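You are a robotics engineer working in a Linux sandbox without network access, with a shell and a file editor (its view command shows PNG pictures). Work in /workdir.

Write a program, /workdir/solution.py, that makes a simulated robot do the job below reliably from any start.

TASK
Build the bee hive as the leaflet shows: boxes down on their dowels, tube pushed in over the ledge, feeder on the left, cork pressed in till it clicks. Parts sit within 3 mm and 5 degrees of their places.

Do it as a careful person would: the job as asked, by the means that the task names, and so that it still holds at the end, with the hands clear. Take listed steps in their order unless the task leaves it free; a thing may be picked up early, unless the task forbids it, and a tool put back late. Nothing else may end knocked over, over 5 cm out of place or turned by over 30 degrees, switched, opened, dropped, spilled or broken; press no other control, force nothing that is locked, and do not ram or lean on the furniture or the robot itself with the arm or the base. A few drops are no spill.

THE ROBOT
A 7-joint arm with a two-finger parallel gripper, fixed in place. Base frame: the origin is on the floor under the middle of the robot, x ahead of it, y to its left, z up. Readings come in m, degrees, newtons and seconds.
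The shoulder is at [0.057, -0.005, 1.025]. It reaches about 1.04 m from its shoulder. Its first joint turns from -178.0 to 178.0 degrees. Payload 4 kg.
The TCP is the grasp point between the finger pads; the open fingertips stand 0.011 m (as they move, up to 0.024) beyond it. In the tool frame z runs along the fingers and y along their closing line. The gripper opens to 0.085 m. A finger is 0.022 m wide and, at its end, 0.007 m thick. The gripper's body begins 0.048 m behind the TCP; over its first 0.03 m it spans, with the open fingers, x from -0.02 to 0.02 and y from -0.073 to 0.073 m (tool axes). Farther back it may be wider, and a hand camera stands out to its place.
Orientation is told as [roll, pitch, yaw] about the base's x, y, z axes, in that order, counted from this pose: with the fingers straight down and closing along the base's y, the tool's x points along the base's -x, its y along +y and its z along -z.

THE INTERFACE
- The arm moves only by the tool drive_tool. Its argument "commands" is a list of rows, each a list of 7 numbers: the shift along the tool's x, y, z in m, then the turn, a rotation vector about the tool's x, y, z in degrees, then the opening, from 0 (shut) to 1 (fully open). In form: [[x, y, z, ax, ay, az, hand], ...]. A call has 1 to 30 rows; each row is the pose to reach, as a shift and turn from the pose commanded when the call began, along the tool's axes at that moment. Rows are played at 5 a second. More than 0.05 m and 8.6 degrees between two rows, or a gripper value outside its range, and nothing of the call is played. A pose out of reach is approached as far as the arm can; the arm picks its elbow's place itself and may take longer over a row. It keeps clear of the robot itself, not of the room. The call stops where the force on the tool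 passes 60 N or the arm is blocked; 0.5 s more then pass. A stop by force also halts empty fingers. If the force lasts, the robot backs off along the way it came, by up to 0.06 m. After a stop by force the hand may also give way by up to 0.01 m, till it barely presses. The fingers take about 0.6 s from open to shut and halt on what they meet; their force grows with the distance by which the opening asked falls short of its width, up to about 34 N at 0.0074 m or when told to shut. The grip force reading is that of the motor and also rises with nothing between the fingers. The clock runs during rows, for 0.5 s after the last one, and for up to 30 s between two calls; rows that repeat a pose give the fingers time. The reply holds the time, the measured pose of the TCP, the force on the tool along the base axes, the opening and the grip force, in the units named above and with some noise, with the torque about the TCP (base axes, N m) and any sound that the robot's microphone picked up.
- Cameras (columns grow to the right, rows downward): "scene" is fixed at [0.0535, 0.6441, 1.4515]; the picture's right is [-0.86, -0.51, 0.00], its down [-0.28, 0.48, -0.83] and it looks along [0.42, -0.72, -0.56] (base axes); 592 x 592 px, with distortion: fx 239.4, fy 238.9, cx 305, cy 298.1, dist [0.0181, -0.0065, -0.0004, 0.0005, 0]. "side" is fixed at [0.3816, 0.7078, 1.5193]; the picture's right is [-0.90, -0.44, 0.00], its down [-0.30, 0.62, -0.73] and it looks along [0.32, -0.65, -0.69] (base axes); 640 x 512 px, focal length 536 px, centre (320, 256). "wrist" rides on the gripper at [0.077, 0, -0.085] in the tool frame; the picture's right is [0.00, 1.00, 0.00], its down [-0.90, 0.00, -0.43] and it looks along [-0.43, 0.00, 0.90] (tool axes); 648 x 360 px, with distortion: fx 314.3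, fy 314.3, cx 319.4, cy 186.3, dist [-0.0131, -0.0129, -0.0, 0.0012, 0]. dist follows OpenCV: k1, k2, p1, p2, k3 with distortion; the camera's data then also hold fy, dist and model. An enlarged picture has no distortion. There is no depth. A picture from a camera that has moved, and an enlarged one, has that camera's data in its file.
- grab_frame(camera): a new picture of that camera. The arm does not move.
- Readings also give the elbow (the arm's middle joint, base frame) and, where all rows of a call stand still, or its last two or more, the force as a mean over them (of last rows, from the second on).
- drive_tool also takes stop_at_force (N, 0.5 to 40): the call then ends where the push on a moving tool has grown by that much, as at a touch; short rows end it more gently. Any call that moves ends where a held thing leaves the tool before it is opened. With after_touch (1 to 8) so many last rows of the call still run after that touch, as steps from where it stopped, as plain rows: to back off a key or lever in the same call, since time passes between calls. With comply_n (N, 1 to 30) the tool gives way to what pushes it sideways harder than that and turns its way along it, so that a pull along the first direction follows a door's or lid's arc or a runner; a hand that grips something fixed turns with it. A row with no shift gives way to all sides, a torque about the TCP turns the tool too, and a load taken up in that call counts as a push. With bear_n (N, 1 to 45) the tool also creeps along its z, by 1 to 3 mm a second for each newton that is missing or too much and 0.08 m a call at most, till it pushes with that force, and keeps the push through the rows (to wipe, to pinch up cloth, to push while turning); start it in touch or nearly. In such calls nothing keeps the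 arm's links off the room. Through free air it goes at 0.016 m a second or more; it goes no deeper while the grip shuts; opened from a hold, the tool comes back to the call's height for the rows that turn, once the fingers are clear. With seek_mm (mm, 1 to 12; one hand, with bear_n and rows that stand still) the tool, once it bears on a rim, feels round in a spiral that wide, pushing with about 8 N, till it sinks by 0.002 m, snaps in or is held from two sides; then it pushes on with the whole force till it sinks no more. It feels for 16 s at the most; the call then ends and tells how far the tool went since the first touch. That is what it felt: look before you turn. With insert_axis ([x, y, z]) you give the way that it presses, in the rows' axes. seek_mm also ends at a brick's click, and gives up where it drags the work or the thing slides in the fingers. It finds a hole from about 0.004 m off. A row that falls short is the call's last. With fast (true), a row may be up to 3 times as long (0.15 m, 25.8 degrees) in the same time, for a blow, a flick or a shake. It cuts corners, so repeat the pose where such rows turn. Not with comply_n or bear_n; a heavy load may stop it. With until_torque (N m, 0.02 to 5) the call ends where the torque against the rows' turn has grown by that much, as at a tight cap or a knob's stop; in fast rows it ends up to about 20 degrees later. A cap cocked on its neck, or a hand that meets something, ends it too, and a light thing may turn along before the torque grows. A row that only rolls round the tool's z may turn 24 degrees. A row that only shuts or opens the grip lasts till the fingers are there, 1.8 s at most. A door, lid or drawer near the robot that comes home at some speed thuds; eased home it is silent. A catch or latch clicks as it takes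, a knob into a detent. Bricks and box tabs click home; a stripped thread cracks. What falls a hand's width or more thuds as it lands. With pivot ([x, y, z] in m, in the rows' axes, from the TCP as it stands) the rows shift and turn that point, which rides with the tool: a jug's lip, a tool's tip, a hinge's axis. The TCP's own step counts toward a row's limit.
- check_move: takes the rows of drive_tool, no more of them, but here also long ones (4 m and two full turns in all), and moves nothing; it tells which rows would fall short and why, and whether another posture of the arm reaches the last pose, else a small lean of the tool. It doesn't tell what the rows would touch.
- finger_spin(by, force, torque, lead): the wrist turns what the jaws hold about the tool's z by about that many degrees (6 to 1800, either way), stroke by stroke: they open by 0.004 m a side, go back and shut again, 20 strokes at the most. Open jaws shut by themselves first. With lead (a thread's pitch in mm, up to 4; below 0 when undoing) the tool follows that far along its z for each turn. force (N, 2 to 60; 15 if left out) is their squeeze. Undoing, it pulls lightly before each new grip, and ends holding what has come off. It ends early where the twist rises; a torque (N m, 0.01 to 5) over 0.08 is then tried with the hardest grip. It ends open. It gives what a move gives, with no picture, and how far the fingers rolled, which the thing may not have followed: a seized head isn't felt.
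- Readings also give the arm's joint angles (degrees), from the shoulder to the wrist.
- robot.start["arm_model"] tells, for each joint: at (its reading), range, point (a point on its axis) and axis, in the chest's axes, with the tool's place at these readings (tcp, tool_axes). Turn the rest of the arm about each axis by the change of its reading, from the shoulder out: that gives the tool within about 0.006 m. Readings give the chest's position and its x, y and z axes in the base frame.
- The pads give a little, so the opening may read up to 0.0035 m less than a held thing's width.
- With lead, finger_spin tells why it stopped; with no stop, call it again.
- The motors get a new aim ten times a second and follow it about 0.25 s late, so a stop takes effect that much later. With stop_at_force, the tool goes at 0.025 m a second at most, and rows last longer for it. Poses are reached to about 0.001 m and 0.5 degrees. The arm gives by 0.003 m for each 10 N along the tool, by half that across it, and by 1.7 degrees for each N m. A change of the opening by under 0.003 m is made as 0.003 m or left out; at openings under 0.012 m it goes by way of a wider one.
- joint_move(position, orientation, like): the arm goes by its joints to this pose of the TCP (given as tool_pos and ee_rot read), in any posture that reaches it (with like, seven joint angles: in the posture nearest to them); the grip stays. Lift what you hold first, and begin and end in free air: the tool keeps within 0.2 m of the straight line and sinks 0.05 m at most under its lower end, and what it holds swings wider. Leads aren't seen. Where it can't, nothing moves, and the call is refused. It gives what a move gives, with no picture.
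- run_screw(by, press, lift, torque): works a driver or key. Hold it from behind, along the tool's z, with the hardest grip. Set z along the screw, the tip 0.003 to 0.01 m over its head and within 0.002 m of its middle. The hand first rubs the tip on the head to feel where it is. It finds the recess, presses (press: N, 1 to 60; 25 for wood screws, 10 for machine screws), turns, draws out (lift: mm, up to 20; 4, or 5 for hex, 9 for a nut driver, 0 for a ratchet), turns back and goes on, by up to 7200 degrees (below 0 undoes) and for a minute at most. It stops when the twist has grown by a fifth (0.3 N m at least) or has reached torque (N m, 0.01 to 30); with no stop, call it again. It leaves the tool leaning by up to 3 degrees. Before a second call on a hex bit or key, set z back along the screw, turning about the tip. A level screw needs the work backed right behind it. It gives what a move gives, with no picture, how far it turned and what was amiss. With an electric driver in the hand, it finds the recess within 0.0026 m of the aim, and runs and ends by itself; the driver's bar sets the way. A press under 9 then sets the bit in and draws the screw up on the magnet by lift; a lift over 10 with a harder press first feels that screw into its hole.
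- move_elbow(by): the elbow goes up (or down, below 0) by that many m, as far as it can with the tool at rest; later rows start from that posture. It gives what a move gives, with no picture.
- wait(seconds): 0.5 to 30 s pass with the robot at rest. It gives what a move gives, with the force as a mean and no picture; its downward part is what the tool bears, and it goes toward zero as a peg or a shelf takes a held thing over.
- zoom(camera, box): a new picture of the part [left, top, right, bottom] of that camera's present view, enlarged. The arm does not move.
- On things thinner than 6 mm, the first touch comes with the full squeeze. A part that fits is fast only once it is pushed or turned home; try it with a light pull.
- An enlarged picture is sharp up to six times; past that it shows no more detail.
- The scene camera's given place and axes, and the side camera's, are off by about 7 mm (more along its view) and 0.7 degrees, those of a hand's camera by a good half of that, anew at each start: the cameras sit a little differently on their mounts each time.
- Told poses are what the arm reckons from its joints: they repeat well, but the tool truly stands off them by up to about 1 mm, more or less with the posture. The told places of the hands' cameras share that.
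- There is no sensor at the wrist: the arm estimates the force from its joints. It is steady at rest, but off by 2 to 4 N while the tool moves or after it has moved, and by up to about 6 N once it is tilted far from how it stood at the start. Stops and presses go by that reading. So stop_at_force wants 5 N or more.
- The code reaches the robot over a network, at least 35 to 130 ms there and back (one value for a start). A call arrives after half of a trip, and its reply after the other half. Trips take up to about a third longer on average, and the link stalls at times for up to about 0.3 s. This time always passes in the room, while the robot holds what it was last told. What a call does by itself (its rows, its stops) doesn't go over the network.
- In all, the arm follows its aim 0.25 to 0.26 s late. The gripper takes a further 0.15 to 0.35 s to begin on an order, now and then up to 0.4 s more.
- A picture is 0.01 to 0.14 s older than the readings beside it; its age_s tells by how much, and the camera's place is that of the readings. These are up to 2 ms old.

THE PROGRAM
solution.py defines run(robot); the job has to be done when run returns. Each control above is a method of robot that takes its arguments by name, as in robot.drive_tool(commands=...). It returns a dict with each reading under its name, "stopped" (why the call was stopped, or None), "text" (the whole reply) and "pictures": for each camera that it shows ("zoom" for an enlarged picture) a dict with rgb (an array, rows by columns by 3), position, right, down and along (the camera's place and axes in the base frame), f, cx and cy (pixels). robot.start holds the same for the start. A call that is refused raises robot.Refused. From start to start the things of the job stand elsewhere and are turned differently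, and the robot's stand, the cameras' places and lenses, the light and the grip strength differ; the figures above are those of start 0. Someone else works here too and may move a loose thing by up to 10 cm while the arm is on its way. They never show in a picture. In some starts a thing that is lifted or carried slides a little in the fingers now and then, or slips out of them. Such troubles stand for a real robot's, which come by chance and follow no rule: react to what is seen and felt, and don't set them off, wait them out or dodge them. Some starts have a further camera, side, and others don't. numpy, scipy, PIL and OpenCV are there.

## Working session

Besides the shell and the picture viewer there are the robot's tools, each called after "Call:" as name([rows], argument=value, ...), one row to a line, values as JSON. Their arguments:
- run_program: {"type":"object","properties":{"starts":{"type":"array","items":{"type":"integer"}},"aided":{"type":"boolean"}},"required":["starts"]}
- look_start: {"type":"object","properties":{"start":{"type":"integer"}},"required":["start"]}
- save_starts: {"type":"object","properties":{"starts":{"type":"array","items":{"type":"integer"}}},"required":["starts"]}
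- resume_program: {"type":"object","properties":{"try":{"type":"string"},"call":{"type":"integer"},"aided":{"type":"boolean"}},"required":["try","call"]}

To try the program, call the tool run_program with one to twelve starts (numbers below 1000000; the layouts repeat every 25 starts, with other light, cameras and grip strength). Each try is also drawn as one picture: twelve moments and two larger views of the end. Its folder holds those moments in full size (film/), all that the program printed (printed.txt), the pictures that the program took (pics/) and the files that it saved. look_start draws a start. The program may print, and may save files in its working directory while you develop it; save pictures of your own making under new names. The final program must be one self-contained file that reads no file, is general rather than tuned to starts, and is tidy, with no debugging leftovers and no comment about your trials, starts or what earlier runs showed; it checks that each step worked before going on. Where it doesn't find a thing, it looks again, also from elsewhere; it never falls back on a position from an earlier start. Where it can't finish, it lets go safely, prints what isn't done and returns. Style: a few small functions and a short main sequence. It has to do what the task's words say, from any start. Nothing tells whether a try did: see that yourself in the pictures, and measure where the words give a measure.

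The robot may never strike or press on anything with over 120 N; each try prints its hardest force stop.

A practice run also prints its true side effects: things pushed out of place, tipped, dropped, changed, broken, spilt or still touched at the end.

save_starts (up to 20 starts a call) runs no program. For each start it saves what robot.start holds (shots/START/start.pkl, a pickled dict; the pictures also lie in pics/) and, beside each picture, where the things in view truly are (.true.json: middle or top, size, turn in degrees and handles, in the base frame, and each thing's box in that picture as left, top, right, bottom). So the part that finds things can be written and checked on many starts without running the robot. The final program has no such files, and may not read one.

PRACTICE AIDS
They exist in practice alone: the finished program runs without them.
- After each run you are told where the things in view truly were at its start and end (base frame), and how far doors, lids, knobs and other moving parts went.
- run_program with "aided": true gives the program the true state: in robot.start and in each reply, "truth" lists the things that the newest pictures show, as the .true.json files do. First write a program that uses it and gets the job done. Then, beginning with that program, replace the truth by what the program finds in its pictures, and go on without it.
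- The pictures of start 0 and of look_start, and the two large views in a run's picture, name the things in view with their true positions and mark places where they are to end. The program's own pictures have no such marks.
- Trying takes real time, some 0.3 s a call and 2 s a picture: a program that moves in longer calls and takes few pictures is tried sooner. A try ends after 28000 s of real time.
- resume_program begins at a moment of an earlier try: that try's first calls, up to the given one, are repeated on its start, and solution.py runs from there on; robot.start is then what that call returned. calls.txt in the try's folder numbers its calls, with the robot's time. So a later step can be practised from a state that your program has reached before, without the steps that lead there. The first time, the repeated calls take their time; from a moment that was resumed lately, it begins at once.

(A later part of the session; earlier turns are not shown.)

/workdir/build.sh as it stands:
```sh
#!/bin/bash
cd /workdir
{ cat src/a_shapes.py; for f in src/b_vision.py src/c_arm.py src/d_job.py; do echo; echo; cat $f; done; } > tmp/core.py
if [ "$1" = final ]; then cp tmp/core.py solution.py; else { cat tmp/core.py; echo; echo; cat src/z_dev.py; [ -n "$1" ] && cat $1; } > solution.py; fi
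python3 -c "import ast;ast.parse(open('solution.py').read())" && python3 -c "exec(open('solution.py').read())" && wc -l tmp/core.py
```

```bash
cd /workdir && cat src/b_vision.py
```

```text
# ---------------------------------------------------------------- seeing

HUES = {"warm": (42, 19, 0.17), "blue": (215, 22, 0.3), "green": (122, 38, 0.17),
        "red": (358, 14, 0.35), "brown": (17, 7, 0.35)}    # hue, its spread, least saturation
STILL = (20, 20, 1, 0.1, 0.1, 10)                          # how far a thing on the table may be off its guess
LOOSE = (5, 5, 5, 5, 5, 5)
WIDE, NARROW = (4, 2.5, 1.5, 0.8, 0.5), (1.2, 0.8, 0.5)     # how far edges are sought, round by round


class Shot:
    """An undistorted picture with the camera's pose and the things that may be in the way."""

    def __init__(self, data, mount, grey, screens):
        u, _, v = np.linalg.svd(np.c_[data["right"], data["down"], data["along"]])
        told = pose(*np.multiply(data["position"], 1000))
        told[:3, :3] = u @ v
        self.T, self.f, self.c = told @ mount, data["f"], np.array([data["cx"], data["cy"]])
        self.eye, self.screens = self.T[:3, 3], screens
        self.rgb = cv2.GaussianBlur(np.float32(data["rgb"]), (0, 0), 0.7)
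        self.hsv = cv2.cvtColor(self.rgb / np.float32(grey), cv2.COLOR_RGB2HSV)

    def pixels(self, P):
        Q = carry(inv(self.T), P)
        return self.c + self.f * Q[..., :2] / np.maximum(Q[..., 2:], 1)

    def scale(self, point):
        return self.f / norm(point - self.eye)

    def shows(self, P, apart_from=None):
        uv = self.pixels(P)
        free = ((uv > 3) & (uv < np.array(self.rgb.shape[1::-1]) - 4)).all(-1)
        for shape, T in self.screens:
            if shape is not apart_from:
                free &= ~shape.hides(carry(inv(T), P), carry(inv(T), self.eye), margin=-0.8)
        return free

    def edges(self, shape, T):
        rows = shape.seen_from(carry(inv(T), self.eye))
        return rows[self.shows(carry(T, rows[:, :3]), shape)]

    def normals(self, rows, T):
        uv = self.pixels(carry(T, rows[:, :3]))
        return uv, unit(self.pixels(carry(T, rows[:, :3] + 0.1 * rows[:, 3:])) - uv)[:, ::-1] * [1, -1]

    def mask(self, colour):
        hue, spread, least = HUES[colour]
        return np.float32((hue_gap(self.hsv[..., 0], hue) < spread) & (self.hsv[..., 1] > least)
                          & (self.hsv[..., 2] > 0.2))


def sample(image, uv, how=cv2.INTER_LINEAR):
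    flat = np.float32(uv).reshape(len(uv), -1, 2)
    return cv2.remap(image, flat, None, how).reshape(uv.shape[:-1] + image.shape[2:])


def hue_gap(a, b):
    return abs((a - b + 180) % 360 - 180)


def table_grey(rgb):
    """The commonest nearly neutral colour."""
    rgb = cv2.blur(np.float32(rgb), (5, 5)).reshape(-1, 3) + 1
    rgb = rgb[rgb[:, 1] > 60]
    tint, mode = np.log(rgb[:, ::2] / rgb[:, 1:2]), 0
    for reach in (0.35, 0.2, 0.12, 0.08):
        near = norm(tint - mode, axis=1) < reach
        mode = np.median(tint[near], 0)
    return np.median(rgb[near], 0)


def match(shot, shape, T, span):
    """Pairs the shape's edges with the picture's, up to span mm away: points, pixels, normals, weights, gaps."""
    rows = shot.edges(shape, T)
    if len(rows) < 12:
        raise Trouble("it is out of sight")
    uv, n = shot.normals(rows, T)
    span = max(2.5, span * shot.scale(carry(T, shape.middle)))
    steps, along = around(span + 1, 0.5), n[:, None, None, ::-1] * [1, -1] * around(2, 1)[:, None]
    profile = sample(shot.rgb, uv[:, None, None] + n[:, None, None] * steps[:, None, None] + along,
                     cv2.INTER_CUBIC).mean(2)
    slope = norm(profile[:, 2:] - profile[:, :-2], axis=-1)
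    a, b, c = slope[:, :-2], slope[:, 1:-1], slope[:, 2:]
    merit = (b >= a) * (b > c) * (b > 3) * np.sqrt(b) * np.exp(-(steps[2:-2] / span) ** 2)
    best = np.arange(len(rows)), merit.argmax(1)
    gap = steps[2:-2][best[1]] + np.clip(0.25 * (a - c)[best] / np.minimum((a - 2 * b + c)[best], -1e-6), -1, 1)
    return rows[:, :3], uv + n * gap[:, None], n, (merit[best] > 0) * np.minimum(b[best] / 15, 1), gap


def adjust(shots, shape, poses, sigma, spans, guesses):
    """The numbers v, of spread sigma, for which poses(v) puts the shape's edges on those of each shot."""
    v = np.zeros(len(sigma))
    for span in spans:
        pairs = [match(shot, shape, T, span) for shot, T in zip(shots, guesses)]

        def misfit(v):
            out = [v / sigma]
            for shot, T, (P, uv, n, weight, _) in zip(shots, poses(v), pairs):
                soft = max(0.6, span * shot.scale(T[:3, 3]) / 4)
                gap = ((shot.pixels(carry(T, P)) - uv) * n).sum(1) / soft
                out.append(weight * np.sign(gap) * np.sqrt(np.log1p(gap ** 2)) * soft)
            return np.concatenate(out)
        v = v + least_squares(lambda d: misfit(v + d), 0 * v, max_nfev=8).x
        guesses = poses(v)
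    return v


def refine(shot, shape, T, sigma, frame=None, spans=WIDE):
    """Improves a pose; sigma is counted in the frame. Gives the share of edges that agree, and the pose."""
    frame = pose(*carry(T, shape.middle)) if frame is None else frame
    rest = inv(frame) @ T
    try:
        v = adjust([shot], shape, lambda v: [frame @ pose(*v) @ rest], np.array(sigma), spans, [T])
        T = frame @ pose(*v) @ rest
        *_, weight, gap = match(shot, shape, T, 0.7)
    except Trouble:
        return 0, T
    return np.mean((weight > 0.25) & (abs(gap) < max(1.1, 0.3 * shot.scale(T[:3, 3])))), T


def sweep(shot, shape, guesses, shifts, step):
    """Tries each guess at each shift; gives each one's best place, the likeliest first."""
    blur = max(1, 0.6 * step * shot.scale(carry(guesses[0], shape.middle)))
    gx, gy = (cv2.Sobel(shot.rgb, -1, *d) for d in ((1, 0), (0, 1)))
    lines = cv2.Canny(np.int16(gx), np.int16(gy), 16, 32, L2gradient=True) > 0
    ways = unit(np.dstack([(gx * gx - gy * gy).sum(2), 2 * (gx * gy).sum(2)])) * lines[..., None]
    ways = cv2.GaussianBlur(np.float32(ways), (0, 0), blur) * np.float32(blur * 2.5)
    found = []
    for T in guesses:
        rows = shot.edges(shape, T)
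        if len(rows) >= 12:
            rows = rows[::len(rows) // 200 + 1]
            n = shot.normals(rows, T)[1]
            seen = sample(ways, shot.pixels(carry(T, rows[:, :3]) + shifts[:, None]))
            score = np.clip((seen * np.c_[n[:, 0] ** 2 - n[:, 1] ** 2, 2 * n.prod(1)]).sum(2), 0, 1).mean(1)
            found.append((score.max(), pose(*shifts[score.argmax()]) @ T))
    return [T for _, T in sorted(found, key=lambda pair: -pair[0])]


def resting(part, rest, x, y, table, yaw):
    T = pose(rz=yaw) @ rest @ pose(*-part.shape.middle)
    return pose(x, y, table - carry(T, part.shape.points)[:, 2].min()) @ T


def best(fits):
    return max(fits, key=lambda fit: fit[0], default=(0, None))


def recognise(shot, part, place, table, sigma=STILL):
    """The best fit of a part that rests near a place."""
    step, turn, fits = (1.5, 8, []) if part.small else (3, 5, [])
    shifts = grid(around(14 * step, step), around(14 * step, step), [0])
    for rest in part.rests:
        yaws = [0] if part.shape.turned and abs(rest[2, 2]) > 0.5 else np.arange(0, part.period, turn)
        guesses = sweep(shot, part.shape, [resting(part, rest, *place[:2], table, a) for a in yaws], shifts, step)
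        fits += [refine(shot, part.shape, T, sigma) for T in guesses[:3]]
    return best(fits)


def colours(shot, part, T, P):
    """Hue, saturation and brightness at those of a part's points that show."""
    P = carry(T, P[~part.shape.hides(P, carry(inv(T), shot.eye))])
    uv = shot.pixels(P[shot.shows(P, part.shape)])
    return sample(shot.hsv, uv, cv2.INTER_NEAREST).T if len(uv) > 3 else np.zeros((3, 0))


def facing(shot, part, T):
    """Of the quarter turns of a box or lid, the one whose marks lie on unpainted patches."""
    turns = [T @ pose(rz=a) for a in range(0, 360 // len(part.spins), 90)]
    rim = grid(around(45, 5), [63], [part.shape.solids[0].high[2] + 0.5])
    paint = np.median((np.hstack([colours(shot, part, turn, rim)[0] for turn in turns]) + 90) % 360) - 90

    def bare(hue, saturation, brightness):
        wood = np.clip(hue_gap(hue, paint) / 8, 0, 1) * (hue_gap(hue, 30) < 30) * (saturation > 0.2)
        return np.median(wood + (saturation <= 0.2) * (brightness > 0.8)) - 0.5 if len(hue) else 0
    votes = [sum(bare(*colours(shot, part, turn, P)) for P in part.marks) for turn in turns]
    if np.diff(np.sort(votes))[-1] < 0.3:
        raise Trouble("its front can't be told")
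    return turns[np.argmax(votes)]


def outline_mask(shot, shape, T):
    mask = np.zeros(shot.rgb.shape[:2], np.uint8)
    return cv2.fillConvexPoly(mask, cv2.convexHull(np.int32(shot.pixels(carry(T, shape.points)))), 1)


def patches(shot, part, known, table):
    """Places with a patch of the part's colour and size that no known thing explains, the clearest first."""
    mask = shot.mask(part.colour)
    for other in known:
        mask *= 1 - cv2.dilate(outline_mask(shot, other.shape, other.T), np.ones((5, 5), np.uint8))
    cell, radius = 3, 15 if part.shape.turned else 30 if part.small else 80
    places = grid(np.arange(200, 1160, cell), np.arange(-850, 850, cell), [table + (20 if part.small else 30)])
    places = places.reshape(-1, 960 // cell, 3)
    plan = sample(mask, shot.pixels(places))
    disc = cv2.getStructuringElement(cv2.MORPH_ELLIPSE, (2 * (radius // cell) + 1,) * 2)
    share = cv2.GaussianBlur(cv2.filter2D(plan, -1, disc / disc.sum()), (0, 0), radius / cell / 3)
    clearness = share - cv2.blur(plan, (3 * len(disc),) * 2)
    peaks = ((share > 0.22) & (clearness > 0.08) & (share == cv2.dilate(share, disc))
             & (norm(places[..., :2], axis=-1) < 1030))
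    return places[peaks][np.argsort(-clearness[peaks])][:6]
```

```bash
cd /workdir && cat src/c_arm.py && cat src/z_dev.py
```

```text
# ---------------------------------------------------------------- the arm

SHOULDER, WRIST, UP = np.array([60, 0, 1025]), np.array([0, 0, -309.5]), np.array([0, 0, 1])
UPPER_ARM, FOREARM, OPEN = 421, 314, 85


def stance(T):
    """Position, lean about x and y, and yaw; the yaw is counted from the last joint's stop."""
    lean = unit(np.cross(UP, -T[:3, 2])) * angle(UP, -T[:3, 2])
    yaw, ahead = heading((pose(0, 0, 0, *-lean) @ T @ DOWN)[:, 0]), heading(carry(T, WRIST) - SHOULDER)
    return np.r_[T[:3, 3], lean[:2], (yaw - ahead) % 360 + ahead]


def strain(T, most=726):
    """How awkward a pose of the tool is for the arm; infinite where the arm can't take it."""
    wrist = carry(T, WRIST) - SHOULDER
    far = norm(wrist)
    if not 300 < far < most or wrist[0] < 100 or T[2, 2] > -0.4:
        return np.inf
    hinge = unit(np.cross(UP, wrist))
    drop = np.degrees(np.arccos((far ** 2 + FOREARM ** 2 - UPPER_ARM ** 2) / (2 * far * FOREARM)))
    forearm = unit(carry(pose(0, 0, 0, *hinge * drop), wrist))
    twist = abs(stance(T)[5] - heading(wrist) - 180)
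    if np.cross(forearm, T[:3, 2]) @ hinge < 0.2 or angle(forearm, T[:3, 2]) > 114 or twist > 160:
        return np.inf
    return (angle(UP, -T[:3, 2]) / 15) ** 2 + (max(far - 690, 0) / 20) ** 2 + (twist / 130) ** 4


def raised(T, z):
    """The pose at least at a height, leaning outward as far as the reach demands."""
    T = pose(z=max(z - T[2, 3], 0)) @ T
    spot, hinge = pose(*T[:3, 3]), unit(np.cross(T[:3, 3] - SHOULDER, UP))
    leans = (spot @ pose(0, 0, 0, *hinge * a) @ inv(spot) @ T for a in range(0, 60, 2))
    return next((lean for lean in leans if norm(carry(lean, WRIST) - SHOULDER) < 728), T)


def line(A, B, step, turn, pivot=np.zeros(3)):
    """Poses from A to B, along which a point of the tool goes straight."""
    a, b = (np.r_[carry(T, pivot), stance(T)[3:]] for T in (A, B))
    n = int(max(norm(b[:3] - a[:3]) / step, norm(b[3:] - a[3:]) / turn)) + 1
    return [pose(*v[:5]) @ pose(rz=v[5]) @ DOWN @ pose(*-pivot) for v in np.linspace(a, b, n + 1)[1:]]


def cheapest(options, allowed):
    """Of rows that begin with a cost, the cheapest that is allowed."""
    options = sorted((option for option in options if option[0] < np.inf), key=lambda option: option[0])
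    return next((option for option in options if allowed(*option[1:])), None)


class Arm:
    def __init__(self, robot):
        self.robot, self.opening = robot, OPEN
        self.read(robot.start)

    def read(self, reply):
        self.T = pose(*np.multiply(reply["tool_pos"], 1000))
        self.T[:3, :3] = Rotation.from_euler("xyz", reply["ee_rot"], degrees=True).as_matrix() @ DOWN[:3, :3]
        self.width, self.heard = 1000 * reply["grip_width"], str(reply.get("heard", ""))
        return reply

    def unfold(self):
        """Takes the posture with the elbow up and the wrist in the middle of its range."""
        self.read(self.robot.joint_move(position=[0.55, 0, 1.23], orientation=[0, 35, 180],
                                        like=[0, 10, 0, 70, 0, 60, 0]))

    def play(self, poses, **options):
        steps = [numbers(inv(self.T) @ T) for T in poses]
        rows = np.array([[*step[:3] / 1000, *step[3:], self.opening / OPEN] for step in steps])
        return self.read(self.robot.drive_tool(commands=rows.tolist(), **options))

    def move(self, T, step=32, turn=7, pivot=np.zeros(3), **options):
        while True:
            poses = line(self.T, T, step, turn, pivot)
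            reply = self.play(poses[:22], **options)
            if reply["stopped"] or norm((poses[:22][-1] - self.T)[:3, 3]) > 15:
                raise Trouble(f"the arm stopped short ({reply['stopped'] or 'out of reach'})")
            if len(poses) <= 22:
                return

    def settle(self, T):
        """Goes the last bit slowly and comes to rest."""
        reply = self.play(line(self.T, T, 8, 3) + [T] * 2)
        if reply["stopped"]:
            raise Trouble(f"the arm stopped short ({reply['stopped']})")

    def creep(self, shift, force):
        """Goes straight on till it meets a force."""
        n = min(30, int(norm(shift)) + 1)
        return self.play([pose(*shift * (i + 1) / n) @ self.T for i in range(n)], stop_at_force=force)

    def grip(self, opening):
        if opening != self.opening:
            self.opening = opening
            self.play([self.T] * 3)
# ================================================================ development wrapper
import time as _time, pickle as _pickle, traceback as _tb, re as _re
np.set_printoptions(suppress=True, precision=2, linewidth=170)
_S = dict(n=0, shot=None, bench=None, truth=None, calls=[], fits=[], t=0)
def _log(*a):
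    with open('log.txt', 'a') as f: print('[%3d %5.0f]' % (len(_S['calls']), _S['t']), *a, file=f)
def _flush():
    shot, b = _S['shot'], _S['bench']
    if shot is None: return
    _S['shot'] = None
    im = np.uint8(np.clip(shot.rgb, 0, 255))[..., ::-1].copy()
    try:
        for th in b.known() + ([b.load] if b.load else []):
            rows = shot.edges(th.shape, th.T)
            for u in shot.pixels(carry(th.T, rows[:, :3])): cv2.circle(im, tuple(np.int32(u * 16)), 13, (255, 0, 255), -1, cv2.LINE_AA, 4)
    except Exception as e: _log('overlay', e)
    cv2.imwrite('v%03d_%s.jpg' % (_S['shotcall'], _S['why']), im)
class _Robot:
    def __init__(s, r): s._r = r; s.start = r.start; s.Refused = r.Refused
    def __getattr__(s, name):
        def call(**kw):
            _flush()
            r = getattr(s._r, name)(**kw)
            keep = {k: v for k, v in r.items() if k != 'pictures'}
            keep['pictures'] = {k: {a: b for a, b in v.items() if a != 'rgb'} for k, v in r.get('pictures', {}).items()}
            _S['calls'].append((name, kw, keep)); _S['t'] = r.get('time', _S['t'])
            if r.get('truth'): _S['truth'] = r['truth']
            odd = [l for l in r['text'].split('\n') if not l.startswith(('chest', 'elbow', 'time', 'tool_pos', 'ee_rot', 'wrist_force', 'ft_torque', 'grip_width', 'gripper_force', 'joint', 'mean force'))]
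            if name != 'zoom' and (r.get('stopped') or odd or kw.get('stop_at_force', 10) != 10 or 'bear_n' in kw):
                _log('   ', name, {k: v for k, v in kw.items() if k != 'commands'}, 'pos', r['tool_pos'], 'F', r['wrist_force'], 'M', r['ft_torque'], 'w', r['grip_width'], 'STOP' if r.get('stopped') else '', ' | '.join(odd).replace('the force on the tool changed by as much as was asked; the commanded pose now lies on the row\'s line, as far along', 'touch'))
            return r
        return call
def _truth(part):
    key = dict(nest='blue', brood='green', lower='yellow', upper='yellow', lid='red', entrance='bamboo', cork='cork', feeder='syrup').get(part.name.split()[0])
    ts = [t for t in _S['truth'] or [] if key and t['name'].startswith(key)]
    if not ts or part.T is None: return ''
    t = min(ts, key=lambda t: norm(np.array(t['centre']) * 1000 - part.centre))
    return 'err %s yawerr %.1f tilt %s' % (part.centre - np.array(t['centre']) * 1000, (heading(part.T[:, 0]) - 90 - t['yaw'] + 180) % 360 - 180, t['tilt'])
def _wrap(cls, name, after):
    f = getattr(cls, name)
    def g(self, *a, **k):
        _S['fits'] = []; t0 = _time.process_time()
        try: r = f(self, *a, **k)
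        except Trouble as e:
            _log(name, 'TROUBLE', e, 'fits', np.array(sorted(_S['fits'])[-4:])); raise
        _log(name, after(self, r, *a), 'fits', np.array(sorted(_S['fits'])[-3:]), 'cpu %.1f' % (_time.process_time() - t0))
        return r
    setattr(cls, name, g)
_refine = refine
def refine(*a, **k):
    r = _refine(*a, **k); _S['fits'].append(r[0]); return r
_recognise = recognise
def recognise(shot, part, place, *a, **k):
    r = _recognise(shot, part, place, *a, **k); _log('    recognise', part.name, place[:2].round(), '%.2f' % r[0]); return r
_shot = Bench.shot
def _shot2(self, *a):
    s = _shot(self, *a); import sys
    _S.update(shot=s, bench=self, shotcall=len(_S['calls']), why=sys._getframe(1).f_code.co_name)
    _S.setdefault('shots', {})[len(_S['calls'])] = dict(mount=self.mount, grey=self.grey, tool=self.arm.T, width=self.arm.width, table=self.table, grasp=self.grasp, load=self.load and self.load.name, things={t.name: t.T for t in [self.floor, self.block] + self.parts})
    return s
Bench.shot = _shot2
def _st(T): return np.r_[T[:3, 3], stance(T)[3:]].round(0)
_wrap(Bench, 'calibrate', lambda s, r: ('mount', numbers(s.mount), 'floor', numbers(s.floor.T)))
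_wrap(Bench, 'locate', lambda s, r, p, *a: '%s at %s off goal %s %s' % (p.name, numbers(p.T), numbers(inv(p.goal) @ p.T), _truth(p)))
_wrap(Bench, 'check_neighbours', lambda s, r, p: np.array(_S['fits']))
_wrap(Builder, 'plan', lambda s, r, p: '%s final %s pick %.1f %s place %.1f %s' % (p.name, r[3], r[1][0], _st(r[1][1]), r[2][0], _st(r[2][1])))
_wrap(Builder, 'pick', lambda s, r, p, *a: 'width %.1f' % s.arm.width)
_ch = Builder.check_hold
def _ch2(self, *a):
    _S['g0'] = self.grasp; return _ch(self, *a)
Builder.check_hold = _ch2
_wrap(Builder, 'check_hold', lambda s, r: 'change %s off goal %s w %.1f %s' % (numbers(pose(z=-12) @ inv(s.grasp) @ _S['g0'] @ pose(z=12)), numbers(inv(s.load.goal) @ s.load.T), s.arm.width, _truth(s.load)))
_run = run
def run(robot):
    try: _run(_Robot(robot))
    except Exception: _log(_tb.format_exc()); print(_tb.format_exc()[-700:])
    _flush()
    _pickle.dump(dict(calls=_S['calls'], shots=_S.get('shots')), open('calls.pkl', 'wb'))
    b = _S['bench']; print('built', sum(p.built for p in b.parts), 'calls', len(_S['calls']), 'time', _S['t'], 'cpu %.0f' % _time.process_time())
```

```bash
cd /workdir && cat src/d_job.py
```

```text
# ---------------------------------------------------------------- finding things

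GOOD = 0.62     # share of a shape's edges that must agree with a picture
SIGHT = pose(77, 0, -85) @ pose(ry=-16)     # a ray of the camera that is well clear of the fingers


def offset(part, A, B):
    """Distance and angle between two poses of a part."""
    turn = (angle(A[:3, 2], B[:3, 2]) if part.shape.turned
            else min(norm(numbers(inv(A) @ B @ pose(rz=a))[3:]) for a in part.spins))
    return norm(carry(A, part.shape.middle) - carry(B, part.shape.middle)), turn


class Bench:
    """Knows where things are, and moves the hand among them."""

    def __init__(self, robot):
        self.robot, self.arm = robot, Arm(robot)
        self.floor, self.block, self.parts = make_kit()
        self.mount, self.grey, self.table = pose(), None, 740
        self.load = self.grasp = None   # the part in the hand, and the tool's pose in that part

    def known(self):
        return [thing for thing in [self.floor, self.block] + self.parts
                if thing.T is not None and thing is not self.load]

    def clear(self, T, cloud, margin, apart_from=()):
        P = carry(T, cloud)
        return P[:, 2].min() > self.table + min(margin, 2) and not any(
            thing.shape.holds(carry(inv(thing.T), P), margin).any()
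            for thing in self.known() if thing not in apart_from)

    def travel(self, goal):
        """Goes up, over and down, no higher than needed."""
        cloud, pivot = hand_cloud(self.arm.width), np.zeros(3)
        if self.load:
            cloud = np.vstack([cloud, carry(inv(self.grasp), self.load.shape.points)])
            pivot = carry(inv(self.grasp), self.load.shape.middle)
        for z in min(self.arm.T[2, 3], goal[2, 3]) + np.arange(0, 420, 20):
            stops = [self.arm.T, raised(self.arm.T, z), raised(goal, z), goal]
            legs = zip(stops[1:], stops[2:], (18, 0))
            if all(self.clear(T, cloud, margin) and carry(T, cloud)[:, 2].min() > self.table + margin
                   for A, B, margin in legs for T in line(A, B, 12, 5, pivot)):
                for stop in stops[1:]:
                    if norm(numbers(inv(self.arm.T) @ stop)) > 4:
                        self.arm.move(stop, pivot=pivot)
                return self.arm.settle(goal)
        raise Trouble("there is no free way")

    def shot(self, target=None, size=None):
        """A picture of all that the camera sees, or of so many mm round a target."""
        lens = self.robot.start["pictures"]["wrist"]
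        whole = np.array(lens["rgb"].shape[1::-1])
        corner, span = 0 * whole, whole
        if target is not None:
            x, y, z = carry(inv(self.arm.T @ CAMERA @ self.mount), target)
            span = whole * np.clip(lens["f"] * size / z / whole[1], 1 / 6, 1)
            corner = np.clip(np.array([lens["cx"], lens["cy"]]) + lens["f"] * np.array([x, y]) / z - span / 2,
                             0, whole - span)
        data = self.robot.zoom(camera="wrist", box=np.r_[corner, corner + span].astype(int).tolist())["pictures"]["zoom"]
        self.grey = table_grey(data["rgb"]) if self.grey is None else self.grey
        screens = [(Shape(fingers(self.arm.width)), self.arm.T)] + [(thing.shape, thing.T) for thing in self.known()]
        return Shot(data, self.mount, self.grey, screens)

    def face(self, part, distance, slant, side=0):
        """Brings the camera before a part, about so far off the vertical and turned about so far aside."""
        ahead = pose(*part.centre) @ pose(rz=heading(part.centre - SHOULDER) + 180)
        options = []
        for turn, lean, back in product(around(150, 15), around(56, 7), (0, 60)):
            T = ahead @ pose(rz=turn) @ pose(ry=lean) @ DOWN @ pose(z=-distance - back) @ inv(SIGHT)
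            options.append((strain(T, 720) + ((abs(lean) - slant) / 5) ** 2 + ((turn - side) / 30) ** 2 + back / 10, T))
        head = carry(part.T, part.shape.points[part.shape.points[:, 2] > part.shape.middle[2] + 2][::7])

        def hidden(T):
            return np.any([other.shape.hides(carry(inv(other.T), head), carry(inv(other.T) @ T, SIGHT[:3, 3]))
                           for other in self.known() if other is not part] + [np.zeros(len(head))], 0).mean()
        choice = cheapest(options, lambda T: self.clear(T, hand_cloud(OPEN), 25) and hidden(T) < 0.15)
        if not choice:
            raise Trouble("there is no free view of it")
        self.travel(choice[1])
        self.arm.grip(OPEN)
        return self.shot(part.centre, 100 if part.small else 1.1 * part.span)

    def scan(self, wanted):
        """Looks over the table, from one place after another, till the wanted things are found."""
        for side, out in product((0, 32, -32), (500,)):
            if all(thing.T is not None for thing in wanted):
                return
            self.travel(pose(*SHOULDER) @ pose(rz=side) @ pose(out, 0, 210) @ pose(rz=180) @ pose(ry=35) @ DOWN)
            self.arm.grip(OPEN)
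            self.identify(self.shot(), wanted)
        if any(thing.T is None for thing in wanted):
            raise Trouble("not found: " + ", ".join(thing.name for thing in wanted if thing.T is None))

    def identify(self, overview, wanted):
        """Takes a closer picture of each patch that may be a missing thing."""
        wanted = wanted if self.floor.T is None else wanted + [self.block]
        for small, colour in product((False, True), HUES):
            kind = [thing for thing in wanted if (thing.small, thing.colour) == (small, colour)]
            for place in patches(overview, kind[0], self.known(), self.table) if kind else []:
                missing = [thing for thing in kind if thing.T is None]
                if missing and all(norm((place - other.centre)[:2]) > other.span / 4 for other in self.known()):
                    shot = self.shot(place, 120 if small else 1.3 * kind[0].span)
                    sigma = (20, 20, 10, 0.5, 0.5, 10) if self.floor.T is None else STILL
                    quality, T, thing = best((*recognise(shot, thing, place, self.table, sigma), thing)
                                             for thing in missing)
                    if quality > (0.73 if thing.shape.turned else GOOD):
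                        thing.T = T

    def calibrate(self):
        """Finds the floor board's place and the camera's seat on the hand from several views of the board."""
        floor, shots, guesses = self.floor, [], []
        self.scan([floor])
        for slant, side in ((0, 0), (20, 90), (28, 135), (20, -90), (28, -135)):
            shots.append(self.face(floor, 290, slant, side))
            guess = sweep(shots[-1], floor.shape, [floor.T], grid(around(30, 3), around(30, 3), [0]), 3)
            guesses.append(best(refine(shots[-1], floor.shape, T, (20, 20, 20, 1, 1, 3)) for T in guess)[1])

        def poses(v):
            return [shot.T @ inv(shot.T @ pose(*v[:6]) @ pose(*slack)) @ floor.T @ pose(*v[6:12])
                    for shot, slack in zip(shots, v[12:].reshape(-1, 6))]
        sigma = np.r_[[4] * 3, [0.4] * 3, [30] * 3, 0.3, 0.3, 5, ([0.3] * 3 + [0.05] * 3) * len(shots)]
        v = adjust(shots, floor.shape, poses, sigma, (4, 3, 2, 1.2, 0.8), guesses)
        self.mount, T = pose(*v[:6]), floor.T @ pose(*v[6:12])
        floor.T = pose(*T[:3, 3], rz=heading(T[:, 0]))
        self.table = floor.T[2, 3] + floor.shape.bounds.low[2]

    def locate(self, part, side=0):
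        """Takes a close look at a part, in its seat or wherever it is."""
        self.scan([other for other in self.parts if other.T is None])
        shot = self.face(part, 260, 35 if part.small else 0, side)
        quality, T, seated = 0, None, offset(part, part.T, part.goal)[0] < 20
        if seated and part.small:
            depths = np.outer(np.arange(-1, part.depth + 2, 0.5), part.goal[:3, 2])
            quality, T = best(refine(shot, part.shape, T, (0.3, 0.3, 3, 0.1, 0.1, 0.1), T, NARROW)
                              for T in [part.goal] + sweep(shot, part.shape, [part.goal], depths, 1))
        if quality < GOOD:
            guesses = [part.T] + sweep(shot, part.shape, [part.T], grid(*[around(12, 1.5)] * 3), 1.5)
            quality, T = best(refine(shot, part.shape, T, LOOSE) for T in guesses)
        if quality < GOOD or not seated:
            quality, T = best([(quality - 0.08, T), recognise(shot, part, part.centre, self.table)])
        if quality < GOOD:
            part.T = None
            raise Trouble("it is not where it was")
        part.T = facing(shot, part, T) if part.marks else T

    def check_neighbours(self, part):
        """Makes sure that the loose things round a part are where they were."""
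        shot = self.shot()
        for other in self.known():
            rows = other.shape.seen_from(carry(inv(other.T), shot.eye))
            if (not other.built and 0 < norm(other.centre - part.centre) < (other.span + part.span) / 2 + 60
                    and len(shot.edges(other.shape, other.T)) > 0.4 * len(rows)):
                quality, T = refine(shot, other.shape, other.T, (2, 2, 0.5, 0.1, 0.1, 2))
                other.T = T if quality > 0.5 else None
        self.scan([other for other in self.parts if other.T is None])


# ---------------------------------------------------------------- handling

ROOM = 14       # by which the fingers are opened wider than a part


class Builder(Bench):
    def holds(self, part, T, rolls=(0,)):
        """For each grasp, the best way to hold the part at a pose: cost, tool pose and spun part; or None."""
        cloud, out = hand_cloud(part.width + ROOM), []
        spins = [T @ pose(rz=a) for a in part.spins]

        def allowed(tool, spun, margin):
            return (self.clear(tool, cloud, 2, [part]) and self.clear(tool, cloud, margin, [part, part.support])
                    and self.clear(tool @ pose(z=-30), cloud, margin, [part, part.support])
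                    and not part.shape.holds(carry(inv(spun) @ tool, cloud), 1.5).any())
        for _, G in part.grasps:
            options = []
            for spun, roll in product(spins, rolls):
                tool = pose(z=0.4 * abs(roll)) @ spun @ G @ pose(z=12) @ pose(rx=roll) @ pose(z=-12)
                cost = strain(tool) + strain(pose(z=25) @ tool) + roll ** 2 / 2 + 4 * (roll != 0)
                options += [(cost, tool, spun, 9), (cost + 4, tool, spun, 3)]
            out.append(cheapest(options, allowed))
        return out

    def pair(self, part, starts, ends):
        return cheapest([(cost + start[0] + end[0], G, start, end)
                         for (cost, G), start, end in zip(part.grasps, starts, ends) if start and end],
                        lambda *_: True)

    def plan(self, part):
        """A grasp, the way to take the part with it, and where to bring it: its place, or a stop on the table."""
        ends = self.holds(part, part.goal)
        for rolls in ((0,), around(18, 3)):
            starts = self.holds(part, part.T, rolls)
            direct = self.pair(part, starts, ends)
            if direct:
                return *direct[1:], True
            for spot, rest, turn in product([part.centre] + self.spots, part.rests[:2], (0, 45, -45, 90, -90, 135, -135, 180)):
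                T = resting(part, rest, *spot[:2], self.table, heading(self.floor.T[:, 0]) + turn)
                if any(starts) and self.clear(pose(z=3) @ T, part.shape.points, 15, [part]):
                    stops = self.holds(part, T)
                    first = self.pair(part, starts, stops)
                    if first and self.pair(part, stops, ends):
                        return *first[1:], False
        raise Trouble("there is no way to take it")

    def pick(self, part, G, tool, spun):
        arm = self.arm
        arm.grip(part.width + ROOM)
        self.travel(tool @ pose(z=-50))
        quality, part.T = refine(self.shot(part.centre, 90 if part.small else 300), part.shape, spun,
                                 (4, 4, 0.5, 0.1, 0.1, 2))
        if quality < 0.55:
            raise Trouble("it has been moved")
        tool = part.T @ inv(spun) @ tool
        arm.move(tool, step=5, stop_at_force=10)
        arm.settle(tool)
        arm.grip(0)
        if not -4.5 < arm.width - part.width < 3:
            raise Trouble("the fingers have missed it")
        self.load, self.grasp, self.origin = part, G, part.T
        self.spots.append(part.centre)
        arm.move(raised(arm.T, arm.T[2, 3] + 30), step=8)

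    def check_hold(self):
        """Measures how the part sits in the fingers; it may have slid or turned between them."""
        part, arm = self.load, self.arm
        part.T = arm.T @ inv(self.grasp)
        if arm.width < part.width - 5:
            raise Trouble("it has slipped out")
        shot, pads = self.shot(part.centre, 90 if part.small else 300), arm.T @ pose(z=12)
        turns = [pads @ pose(ry=a) @ inv(pads) @ part.T for a in around(24, 3)]
        guesses = sweep(shot, part.shape, turns, grid(around(16, 1), [0], around(16, 1)) @ pads[:3, :3].T, 1)
        sigma = (3, 1, 3, 1, 3, 1) if part.small else (5, 2, 5, 3, 5, 1)
        quality, T = refine(shot, part.shape, part.T, sigma, pads, NARROW)
        quality, T = best([(quality + 0.03, T)] + [refine(shot, part.shape, T, sigma, pads, spans)
                                                   for T, spans in product(guesses[:2], (WIDE, NARROW))])
        if quality < 0.55:
            raise Trouble("it can't be made out in the fingers")
        part.T, self.grasp = T, inv(T) @ arm.T
        return shot

    def line_up(self, wanted):
        for _ in range(4):
            self.arm.settle(wanted @ self.grasp)
            self.check_hold()
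            distance, turn = offset(self.load, self.load.T, wanted)
            if distance < 0.7 and turn < 0.8:
                return
        self.arm.settle(wanted @ self.grasp)

    def place(self, goal, way, depth):
        """Lines the held part up before its goal and moves it in against a way, till it bears."""
        part, arm = self.load, self.arm
        self.travel(pose(*way * (depth + 22)) @ goal @ self.grasp)
        self.check_hold()
        for _ in range(3):
            self.line_up(pose(*way * (depth + 5)) @ goal)
            arm.creep(-way * (depth + 8 + part.push), part.push)
            if (arm.T @ inv(self.grasp) - goal)[:3, 3] @ way < max(depth / 2, 4):
                part.snaps &= "snap" not in arm.heard
                return self.let_go(way)
        arm.settle(pose(*way * (depth + 5)) @ goal @ self.grasp)
        raise Trouble("it won't go in")

    def let_go(self, way):
        part, arm = self.load, self.arm
        part.T, self.load = arm.T @ inv(self.grasp), None
        arm.grip(part.width + ROOM)
        arm.move(raised(pose(*way * 40) @ arm.T, 0), step=10)

    def press(self, part):
        """Pushes a plug home with the shut fingers."""
        arm, way = self.arm, part.goal[:3, 2]
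        end = part.T @ pose(z=part.shape.bounds.high[2] + 15)
        tools = [end @ pose(rz=a) @ pose(ry=slant) @ DOWN @ pose(z=5 - TIP)
                 for a, slant in product(range(0, 360, 30), around(90, 6))]
        choice = cheapest([(strain(T), T) for T in tools],
                          lambda T: self.clear(pose(*-way * 15) @ T, hand_cloud(0), 3, [part]))
        if not choice:
            raise Trouble("there is no way to press it")
        arm.grip(0)
        self.travel(choice[1])
        force = 34 if part.snaps else part.push
        arm.creep(-way * (20 + force), force)
        part.snaps &= "snap" not in arm.heard
        arm.move(choice[1], step=10)

    def recover(self, part):
        """Leaves the hand empty and in free air; a part that it still holds goes back where it came from."""
        arm = self.arm
        if self.load and arm.width < part.width - 5:
            part.T = self.load = None
        if self.load:
            self.travel(pose(z=25) @ self.origin @ self.grasp)
            arm.creep(-45 * UP, 8)
            self.let_go(UP)
        else:
            arm.grip(max(arm.opening, part.width + ROOM))
            arm.move(raised(arm.T, self.table + 130), step=10)

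    def move_on(self, part):
        """Takes the part to its place, or to a stop from which it can be taken there."""
        self.check_neighbours(part)
        G, (_, tool, spun, _), (_, _, goal, _), final = self.plan(part)
        self.pick(part, G, tool, spun)
        self.place(goal, *((goal[:3, 2], part.depth) if final else (UP, 0)))

    def build(self, part):
        for attempt in range(8):
            try:
                self.locate(part, (0, 0, 60, -60)[attempt % 4])
                distance, turn = offset(part, part.T, part.goal)
                if distance < (1.5 if part.small else 2.5) and turn < 3 and not part.snaps:
                    part.built = True
                    return
                if part.small and distance < part.depth - 2 and turn < 6:
                    self.press(part)
                else:
                    self.move_on(part)
            except Trouble as trouble:
                print(f"{part.name}: {trouble}")
                self.recover(part)
        raise Trouble(f"the {part.name} would not go in place")


def run(robot):
    builder = Builder(robot)
    builder.spots = []
    try:
        builder.arm.unfold()
        builder.calibrate()
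        builder.floor.built = True
        for part in builder.parts:
            builder.build(part)
    except (Trouble, robot.Refused) as trouble:
        print(f"Stopped: {trouble}")
```

```bash
cd /workdir && cat tmp/plansim.py; cat tmp/lg.sh; cat tmp/replay.py; nproc; ls runs shots | head -60
```

```text
"""Offline planner check with true places and a perfect arm."""
import sys, json, time
exec(open('/workdir/tmp/core.py').read())
np.set_printoptions(suppress=True, precision=1, linewidth=170)
FLOOR = {}
class F:
    start = dict(tool_pos=[.55, 0, 1.23], ee_rot=[0, 35, 180], grip_width=.085)
class A(Arm):
    def play(self, poses, **o):
        for T in poses:
            far = norm(carry(T, WRIST) - SHOULDER); self.worst = max(self.worst, far); self.path.append((T, self.b.load, self.b.grasp))
        self.T = poses[-1]; self.width = self.opening if self.opening or not self.want else self.want
        return dict(stopped=None)
def setup(k, rng=None):
    b = Builder(F); b.arm = A(F); b.arm.worst = 0; b.arm.path = []; b.arm.b = b; b.arm.want = 0; b.spots = []
    tr = json.load(open(f'/workdir/shots/{k}/pics/000_scene.true.json'))['things']
    ys = sorted([t for t in tr if t['name'].startswith('yellow')], key=lambda t: -t['centre'][0])
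    get = lambda n: [t for t in tr if t['name'].startswith(n)][0]
    for p, t in zip(b.parts, [get('blue'), get('bamboo'), get('green'), *ys, get('red'), get('cork'), get('syrup')]):
        c = np.array(t['centre']) * 1000; lying = p.name == 'entrance tube' or t['tilt'] > 45
        yaw = t['yaw'] + (270 if p.name == 'entrance tube' else 90)
        if p.name == 'feeder' and lying: yaw = {9: 90, 20: 200}.get(k, yaw)
        p.T = resting(p, p.rests[1] if lying else p.rests[0], *c[:2], 740, yaw)
    fl = pickle.load(open('/workdir/tmp/floors.pkl', 'rb'))[k]
    b.floor.T = pose(*fl[:2], 770); b.floor.built = True
    return b
import pickle
def simulate(b, tag):
    out = []
    for p in b.parts:
        for _ in range(3):
            try:
                t0 = time.time(); b.shot = lambda *a: None
                b.face(p, 260, 35 if p.small else 0)
                G, s, e, final = b.plan(p)
                b.arm.grip(p.width + ROOM); b.travel(s[1] @ pose(z=-50)); b.arm.move(s[1]); b.arm.want = p.width; b.arm.grip(0)
                b.load, b.grasp = p, G; b.spots.append(p.centre); b.arm.move(raised(b.arm.T, b.arm.T[2, 3] + 30))
                goal = e[2]; way, depth = (goal[:3, 2], p.depth) if final else (UP, 0)
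                b.travel(pose(*way * (depth + 22)) @ goal @ G); b.arm.move(goal @ G); b.let_go(way); b.arm.want = 0
                out.append('%s %.0f+%.0f%s%s' % (p.name[:4], s[0], e[0], '' if final else ' VIA', ' (%.0fs)' % (time.time() - t0) if time.time() - t0 > 6 else ''))
                if final:
                    b.face(p, 260, 35 if p.small else 0)
                    if p.snaps: b.press(p)
                    break
            except Trouble as t:
                out.append('%s FAIL %s' % (p.name, t)); p.T = p.goal; b.load = None; b.arm.T = Arm(F).T; break
        p.built = True
    print(tag, ', '.join(out), '| worst %.0f' % b.arm.worst, flush=True)
if __name__ == '__main__':
    for k in map(int, sys.argv[1:]): simulate(setup(k), k)
#!/bin/bash
# usage: lg.sh run [from] [to]
awk -v a=${2:-0} -v b=${3:-9999} '{n=substr($0,2,3)+0; if (n>=a && n<=b) print}' runs/$1/log.txt | sed -E 's/ +/ /g; s/\[ /[/g; s/ cpu [0-9.]+//; s/fits \[.* ([0-9.]+) ?\]$/q \1/' | cut -c1-${W:-210}
import sys, pickle, glob, time
exec(open('/workdir/tmp/core.py').read())
np.set_printoptions(suppress=True, precision=2, linewidth=170)
class Run:
    def __init__(s, d):
        s.d = d; x = pickle.load(open(d + '/calls.pkl', 'rb')); s.calls, s.shots = x['calls'], x['shots']
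        s.files = dict(zip([i + 1 for i, c in enumerate(s.calls) if c[0] == 'zoom'], sorted(glob.glob(d + '/pics/*_zoom.png'))))
    def get(s, i):
        m = s.shots[i]; floor, block, parts = make_kit(); things = [floor, block] + parts
        for t in things: t.T = m['things'][t.name]
        data = dict(s.calls[i - 1][2]['pictures']['zoom'], rgb=cv2.imread(s.files[i])[..., ::-1])
        screens = [(Shape(fingers(m['width'])), m['tool'])] + [(t.shape, t.T) for t in things if t.T is not None and t.name != m['load']]
        return Shot(data, m['mount'], m['grey'], screens), {t.name: t for t in things}, m
    def truth(s, i): return s.calls[i - 1][2].get('truth')
def draw(shot, items, gain=1):
    im = np.uint8(np.clip(shot.rgb * gain, 0, 255))[..., ::-1].copy()
    for shape, T in items:
        for u in shot.pixels(carry(T, shot.edges(shape, T)[:, :3])): cv2.circle(im, tuple(np.int32(u * 16)), 13, (255, 0, 255), -1, cv2.LINE_AA, 4)
    return im
def mont(ims, cols=2, name='/workdir/tmp/a.png'):
    ims = ims + [0 * ims[0]] * (-len(ims) % cols)
    cv2.imwrite(name, np.vstack([np.hstack(ims[i:i + cols]) for i in range(0, len(ims), cols)]))
2
runs:
002_start1
004_start0
005_start0
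006_start0
007_start11
007_start12
007_start13
007_start17
007_start2
007_start20
007_start24
007_start5
007_start7
007_start9
008_start0
008_start2
009_start0
009_start2
009_start5
009_start9
010_start0
010_start5
010_start9
011_start5
012_start5

shots:
0
1
10
11
12
13
14
15
16
17
18
19
2
20
21
22
23
24
3
4
5
6
7
8
9
```

View /workdir/start0/pics/000_side.png

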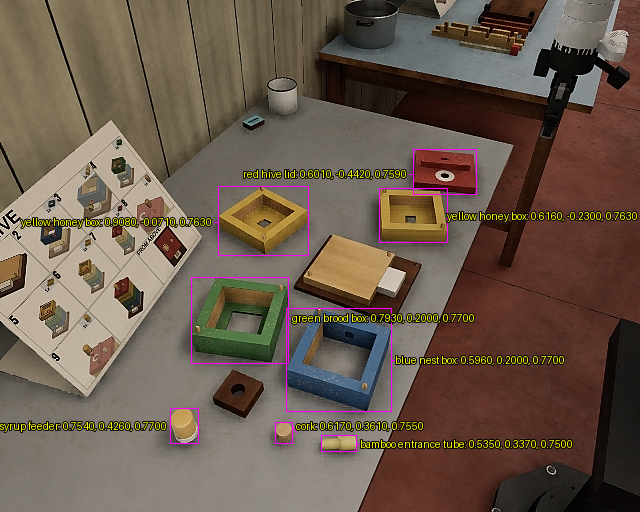

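```bash
cd /workdir && ./build.sh && (OMP_NUM_THREADS=1 timeout 560 python3 tmp/plansim.py 0 1 2 3 4 5 6 7 8 9 10 11 12 > tmp/ps1.txt 2>&1 & OMP_NUM_THREADS=1 timeout 560 python3 tmp/plansim.py 13 14 15 16 17 18 19 20 21 22 23 24 > tmp/ps2.txt 2>&1; wait); cat tmp/ps1.txt tmp/ps2.txt
```

```text
919 tmp/core.py
0 nest 0+0, entr 0+0, broo 2+0, lowe 8+6, uppe 0+0, lid 3+0, cork 0+0, feed 5+4 | worst 727
1 nest 0+1, entr 0+0, broo 5+6, lowe 5+6, uppe 0+1, lid 1+1, cork 1+1, feed 1+1 | worst 726
2 nest 0+0, entr 0+0, broo 0+0, lowe 1+1, uppe 0+0, lid 2+0, cork 1+1, feed 4+4 | worst 725
3 nest 0+1, entr 0+0, broo 5+0, lowe 1+1, uppe 0+0, lid 7+0, cork 0+0, feed 1+1 | worst 730
4 nest 0+0, entr 0+0, broo 1+0, lowe 5+3, uppe 0+0, lid 3+0, cork 0+0, feed 8+8 | worst 727
5 nest 0+1, entr 0+0, broo 0+0, lowe 2+1, uppe 0+0, lid 3+0, cork 4+4, feed 1+1 | worst 726
6 nest 0+0, entr 0+0, broo 0+0, lowe 0+0, uppe 0+0, lid 0+0, cork 0+0, feed 0+0 | worst 728
7 nest 0+0, entr 0+0, broo 0+0, lowe 0+0, uppe 0+0, lid 0+0, cork 0+0, feed 2+1 | worst 718
8 nest 0+0, entr 0+0, broo 1+1, lowe 2+2, uppe 0+0, lid 1+1, cork 0+0, feed 8+8 | worst 727
9 nest 0+0, entr 0+0, broo 0+0, lowe 0+0, uppe 0+0, lid 1+0, cork 0+0, feed 3+4 VIA, feed 14+22 | worst 727
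10 nest 0+1, entr 0+0, broo 0+0, lowe 0+0, uppe 0+0, lid 1+0, cork 2+1, feed 10+8 | worst 721
11 nest 0+0, entr 0+0, broo 1+0, lowe 3+2, uppe 0+0, lid 3+0, cork 1+1, feed 0+0 | worst 727
12 nest 0+0, entr 0+0, broo 1+1, lowe 0+0, uppe 0+0, lid 0+0, cork 0+0, feed 4+4 | worst 726
13 nest 0+0, entr 0+0, broo 0+0, lowe 0+0, uppe 0+0, lid 3+1, cork 0+0, feed 0+0 | worst 723
14 nest 0+0, entr 0+0, broo 0+0, lowe 0+0, uppe 0+0, lid 1+1, cork 1+1, feed 0+0 | worst 724
15 nest 0+0, entr 0+0, broo 0+0, lowe 0+0, uppe 0+0, lid 1+0, cork 0+0, feed 5+4 | worst 727
16 nest 0+0, entr 0+0, broo 0+0, lowe 0+0, uppe 0+0, lid 0+0, cork 0+0, feed 1+1 | worst 719
17 nest 0+0, entr 0+0, broo 0+0, lowe 1+1, uppe 0+0, lid 53+4, cork 0+0, feed 0+0 | worst 723
18 nest 0+0, entr 0+0, broo 0+0, lowe 2+2, uppe 0+0, lid 0+0, cork 0+0, feed 9+4 | worst 725
19 nest 0+1, entr 0+0, broo 2+2, lowe 1+1, uppe 0+0, lid 8+0, cork 0+0, feed 8+8 | worst 728
20 nest 0+0, entr 0+0, broo 2+2, lowe 8+5, uppe 0+0, lid 3+0, cork 0+0, feed 8+32 | worst 726
21 nest 0+0, entr 0+0, broo 0+0, lowe 0+0, uppe 0+0, lid 0+0, cork 1+1, feed 0+0 | worst 726
22 nest 0+0, entr 0+0, broo 0+0, lowe 1+1, uppe 0+0, lid 3+0, cork 1+1, feed 8+8 | worst 720
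23 nest 0+0, entr 0+0, broo 0+0, lowe 4+3, uppe 0+0, lid 0+0, cork 0+0, feed 4+4 | worst 725
24 nest 0+0, entr 0+0, broo 2+1, lowe 5+5, uppe 0+0, lid 2+1, cork 0+0, feed 9+4 | worst 727
```

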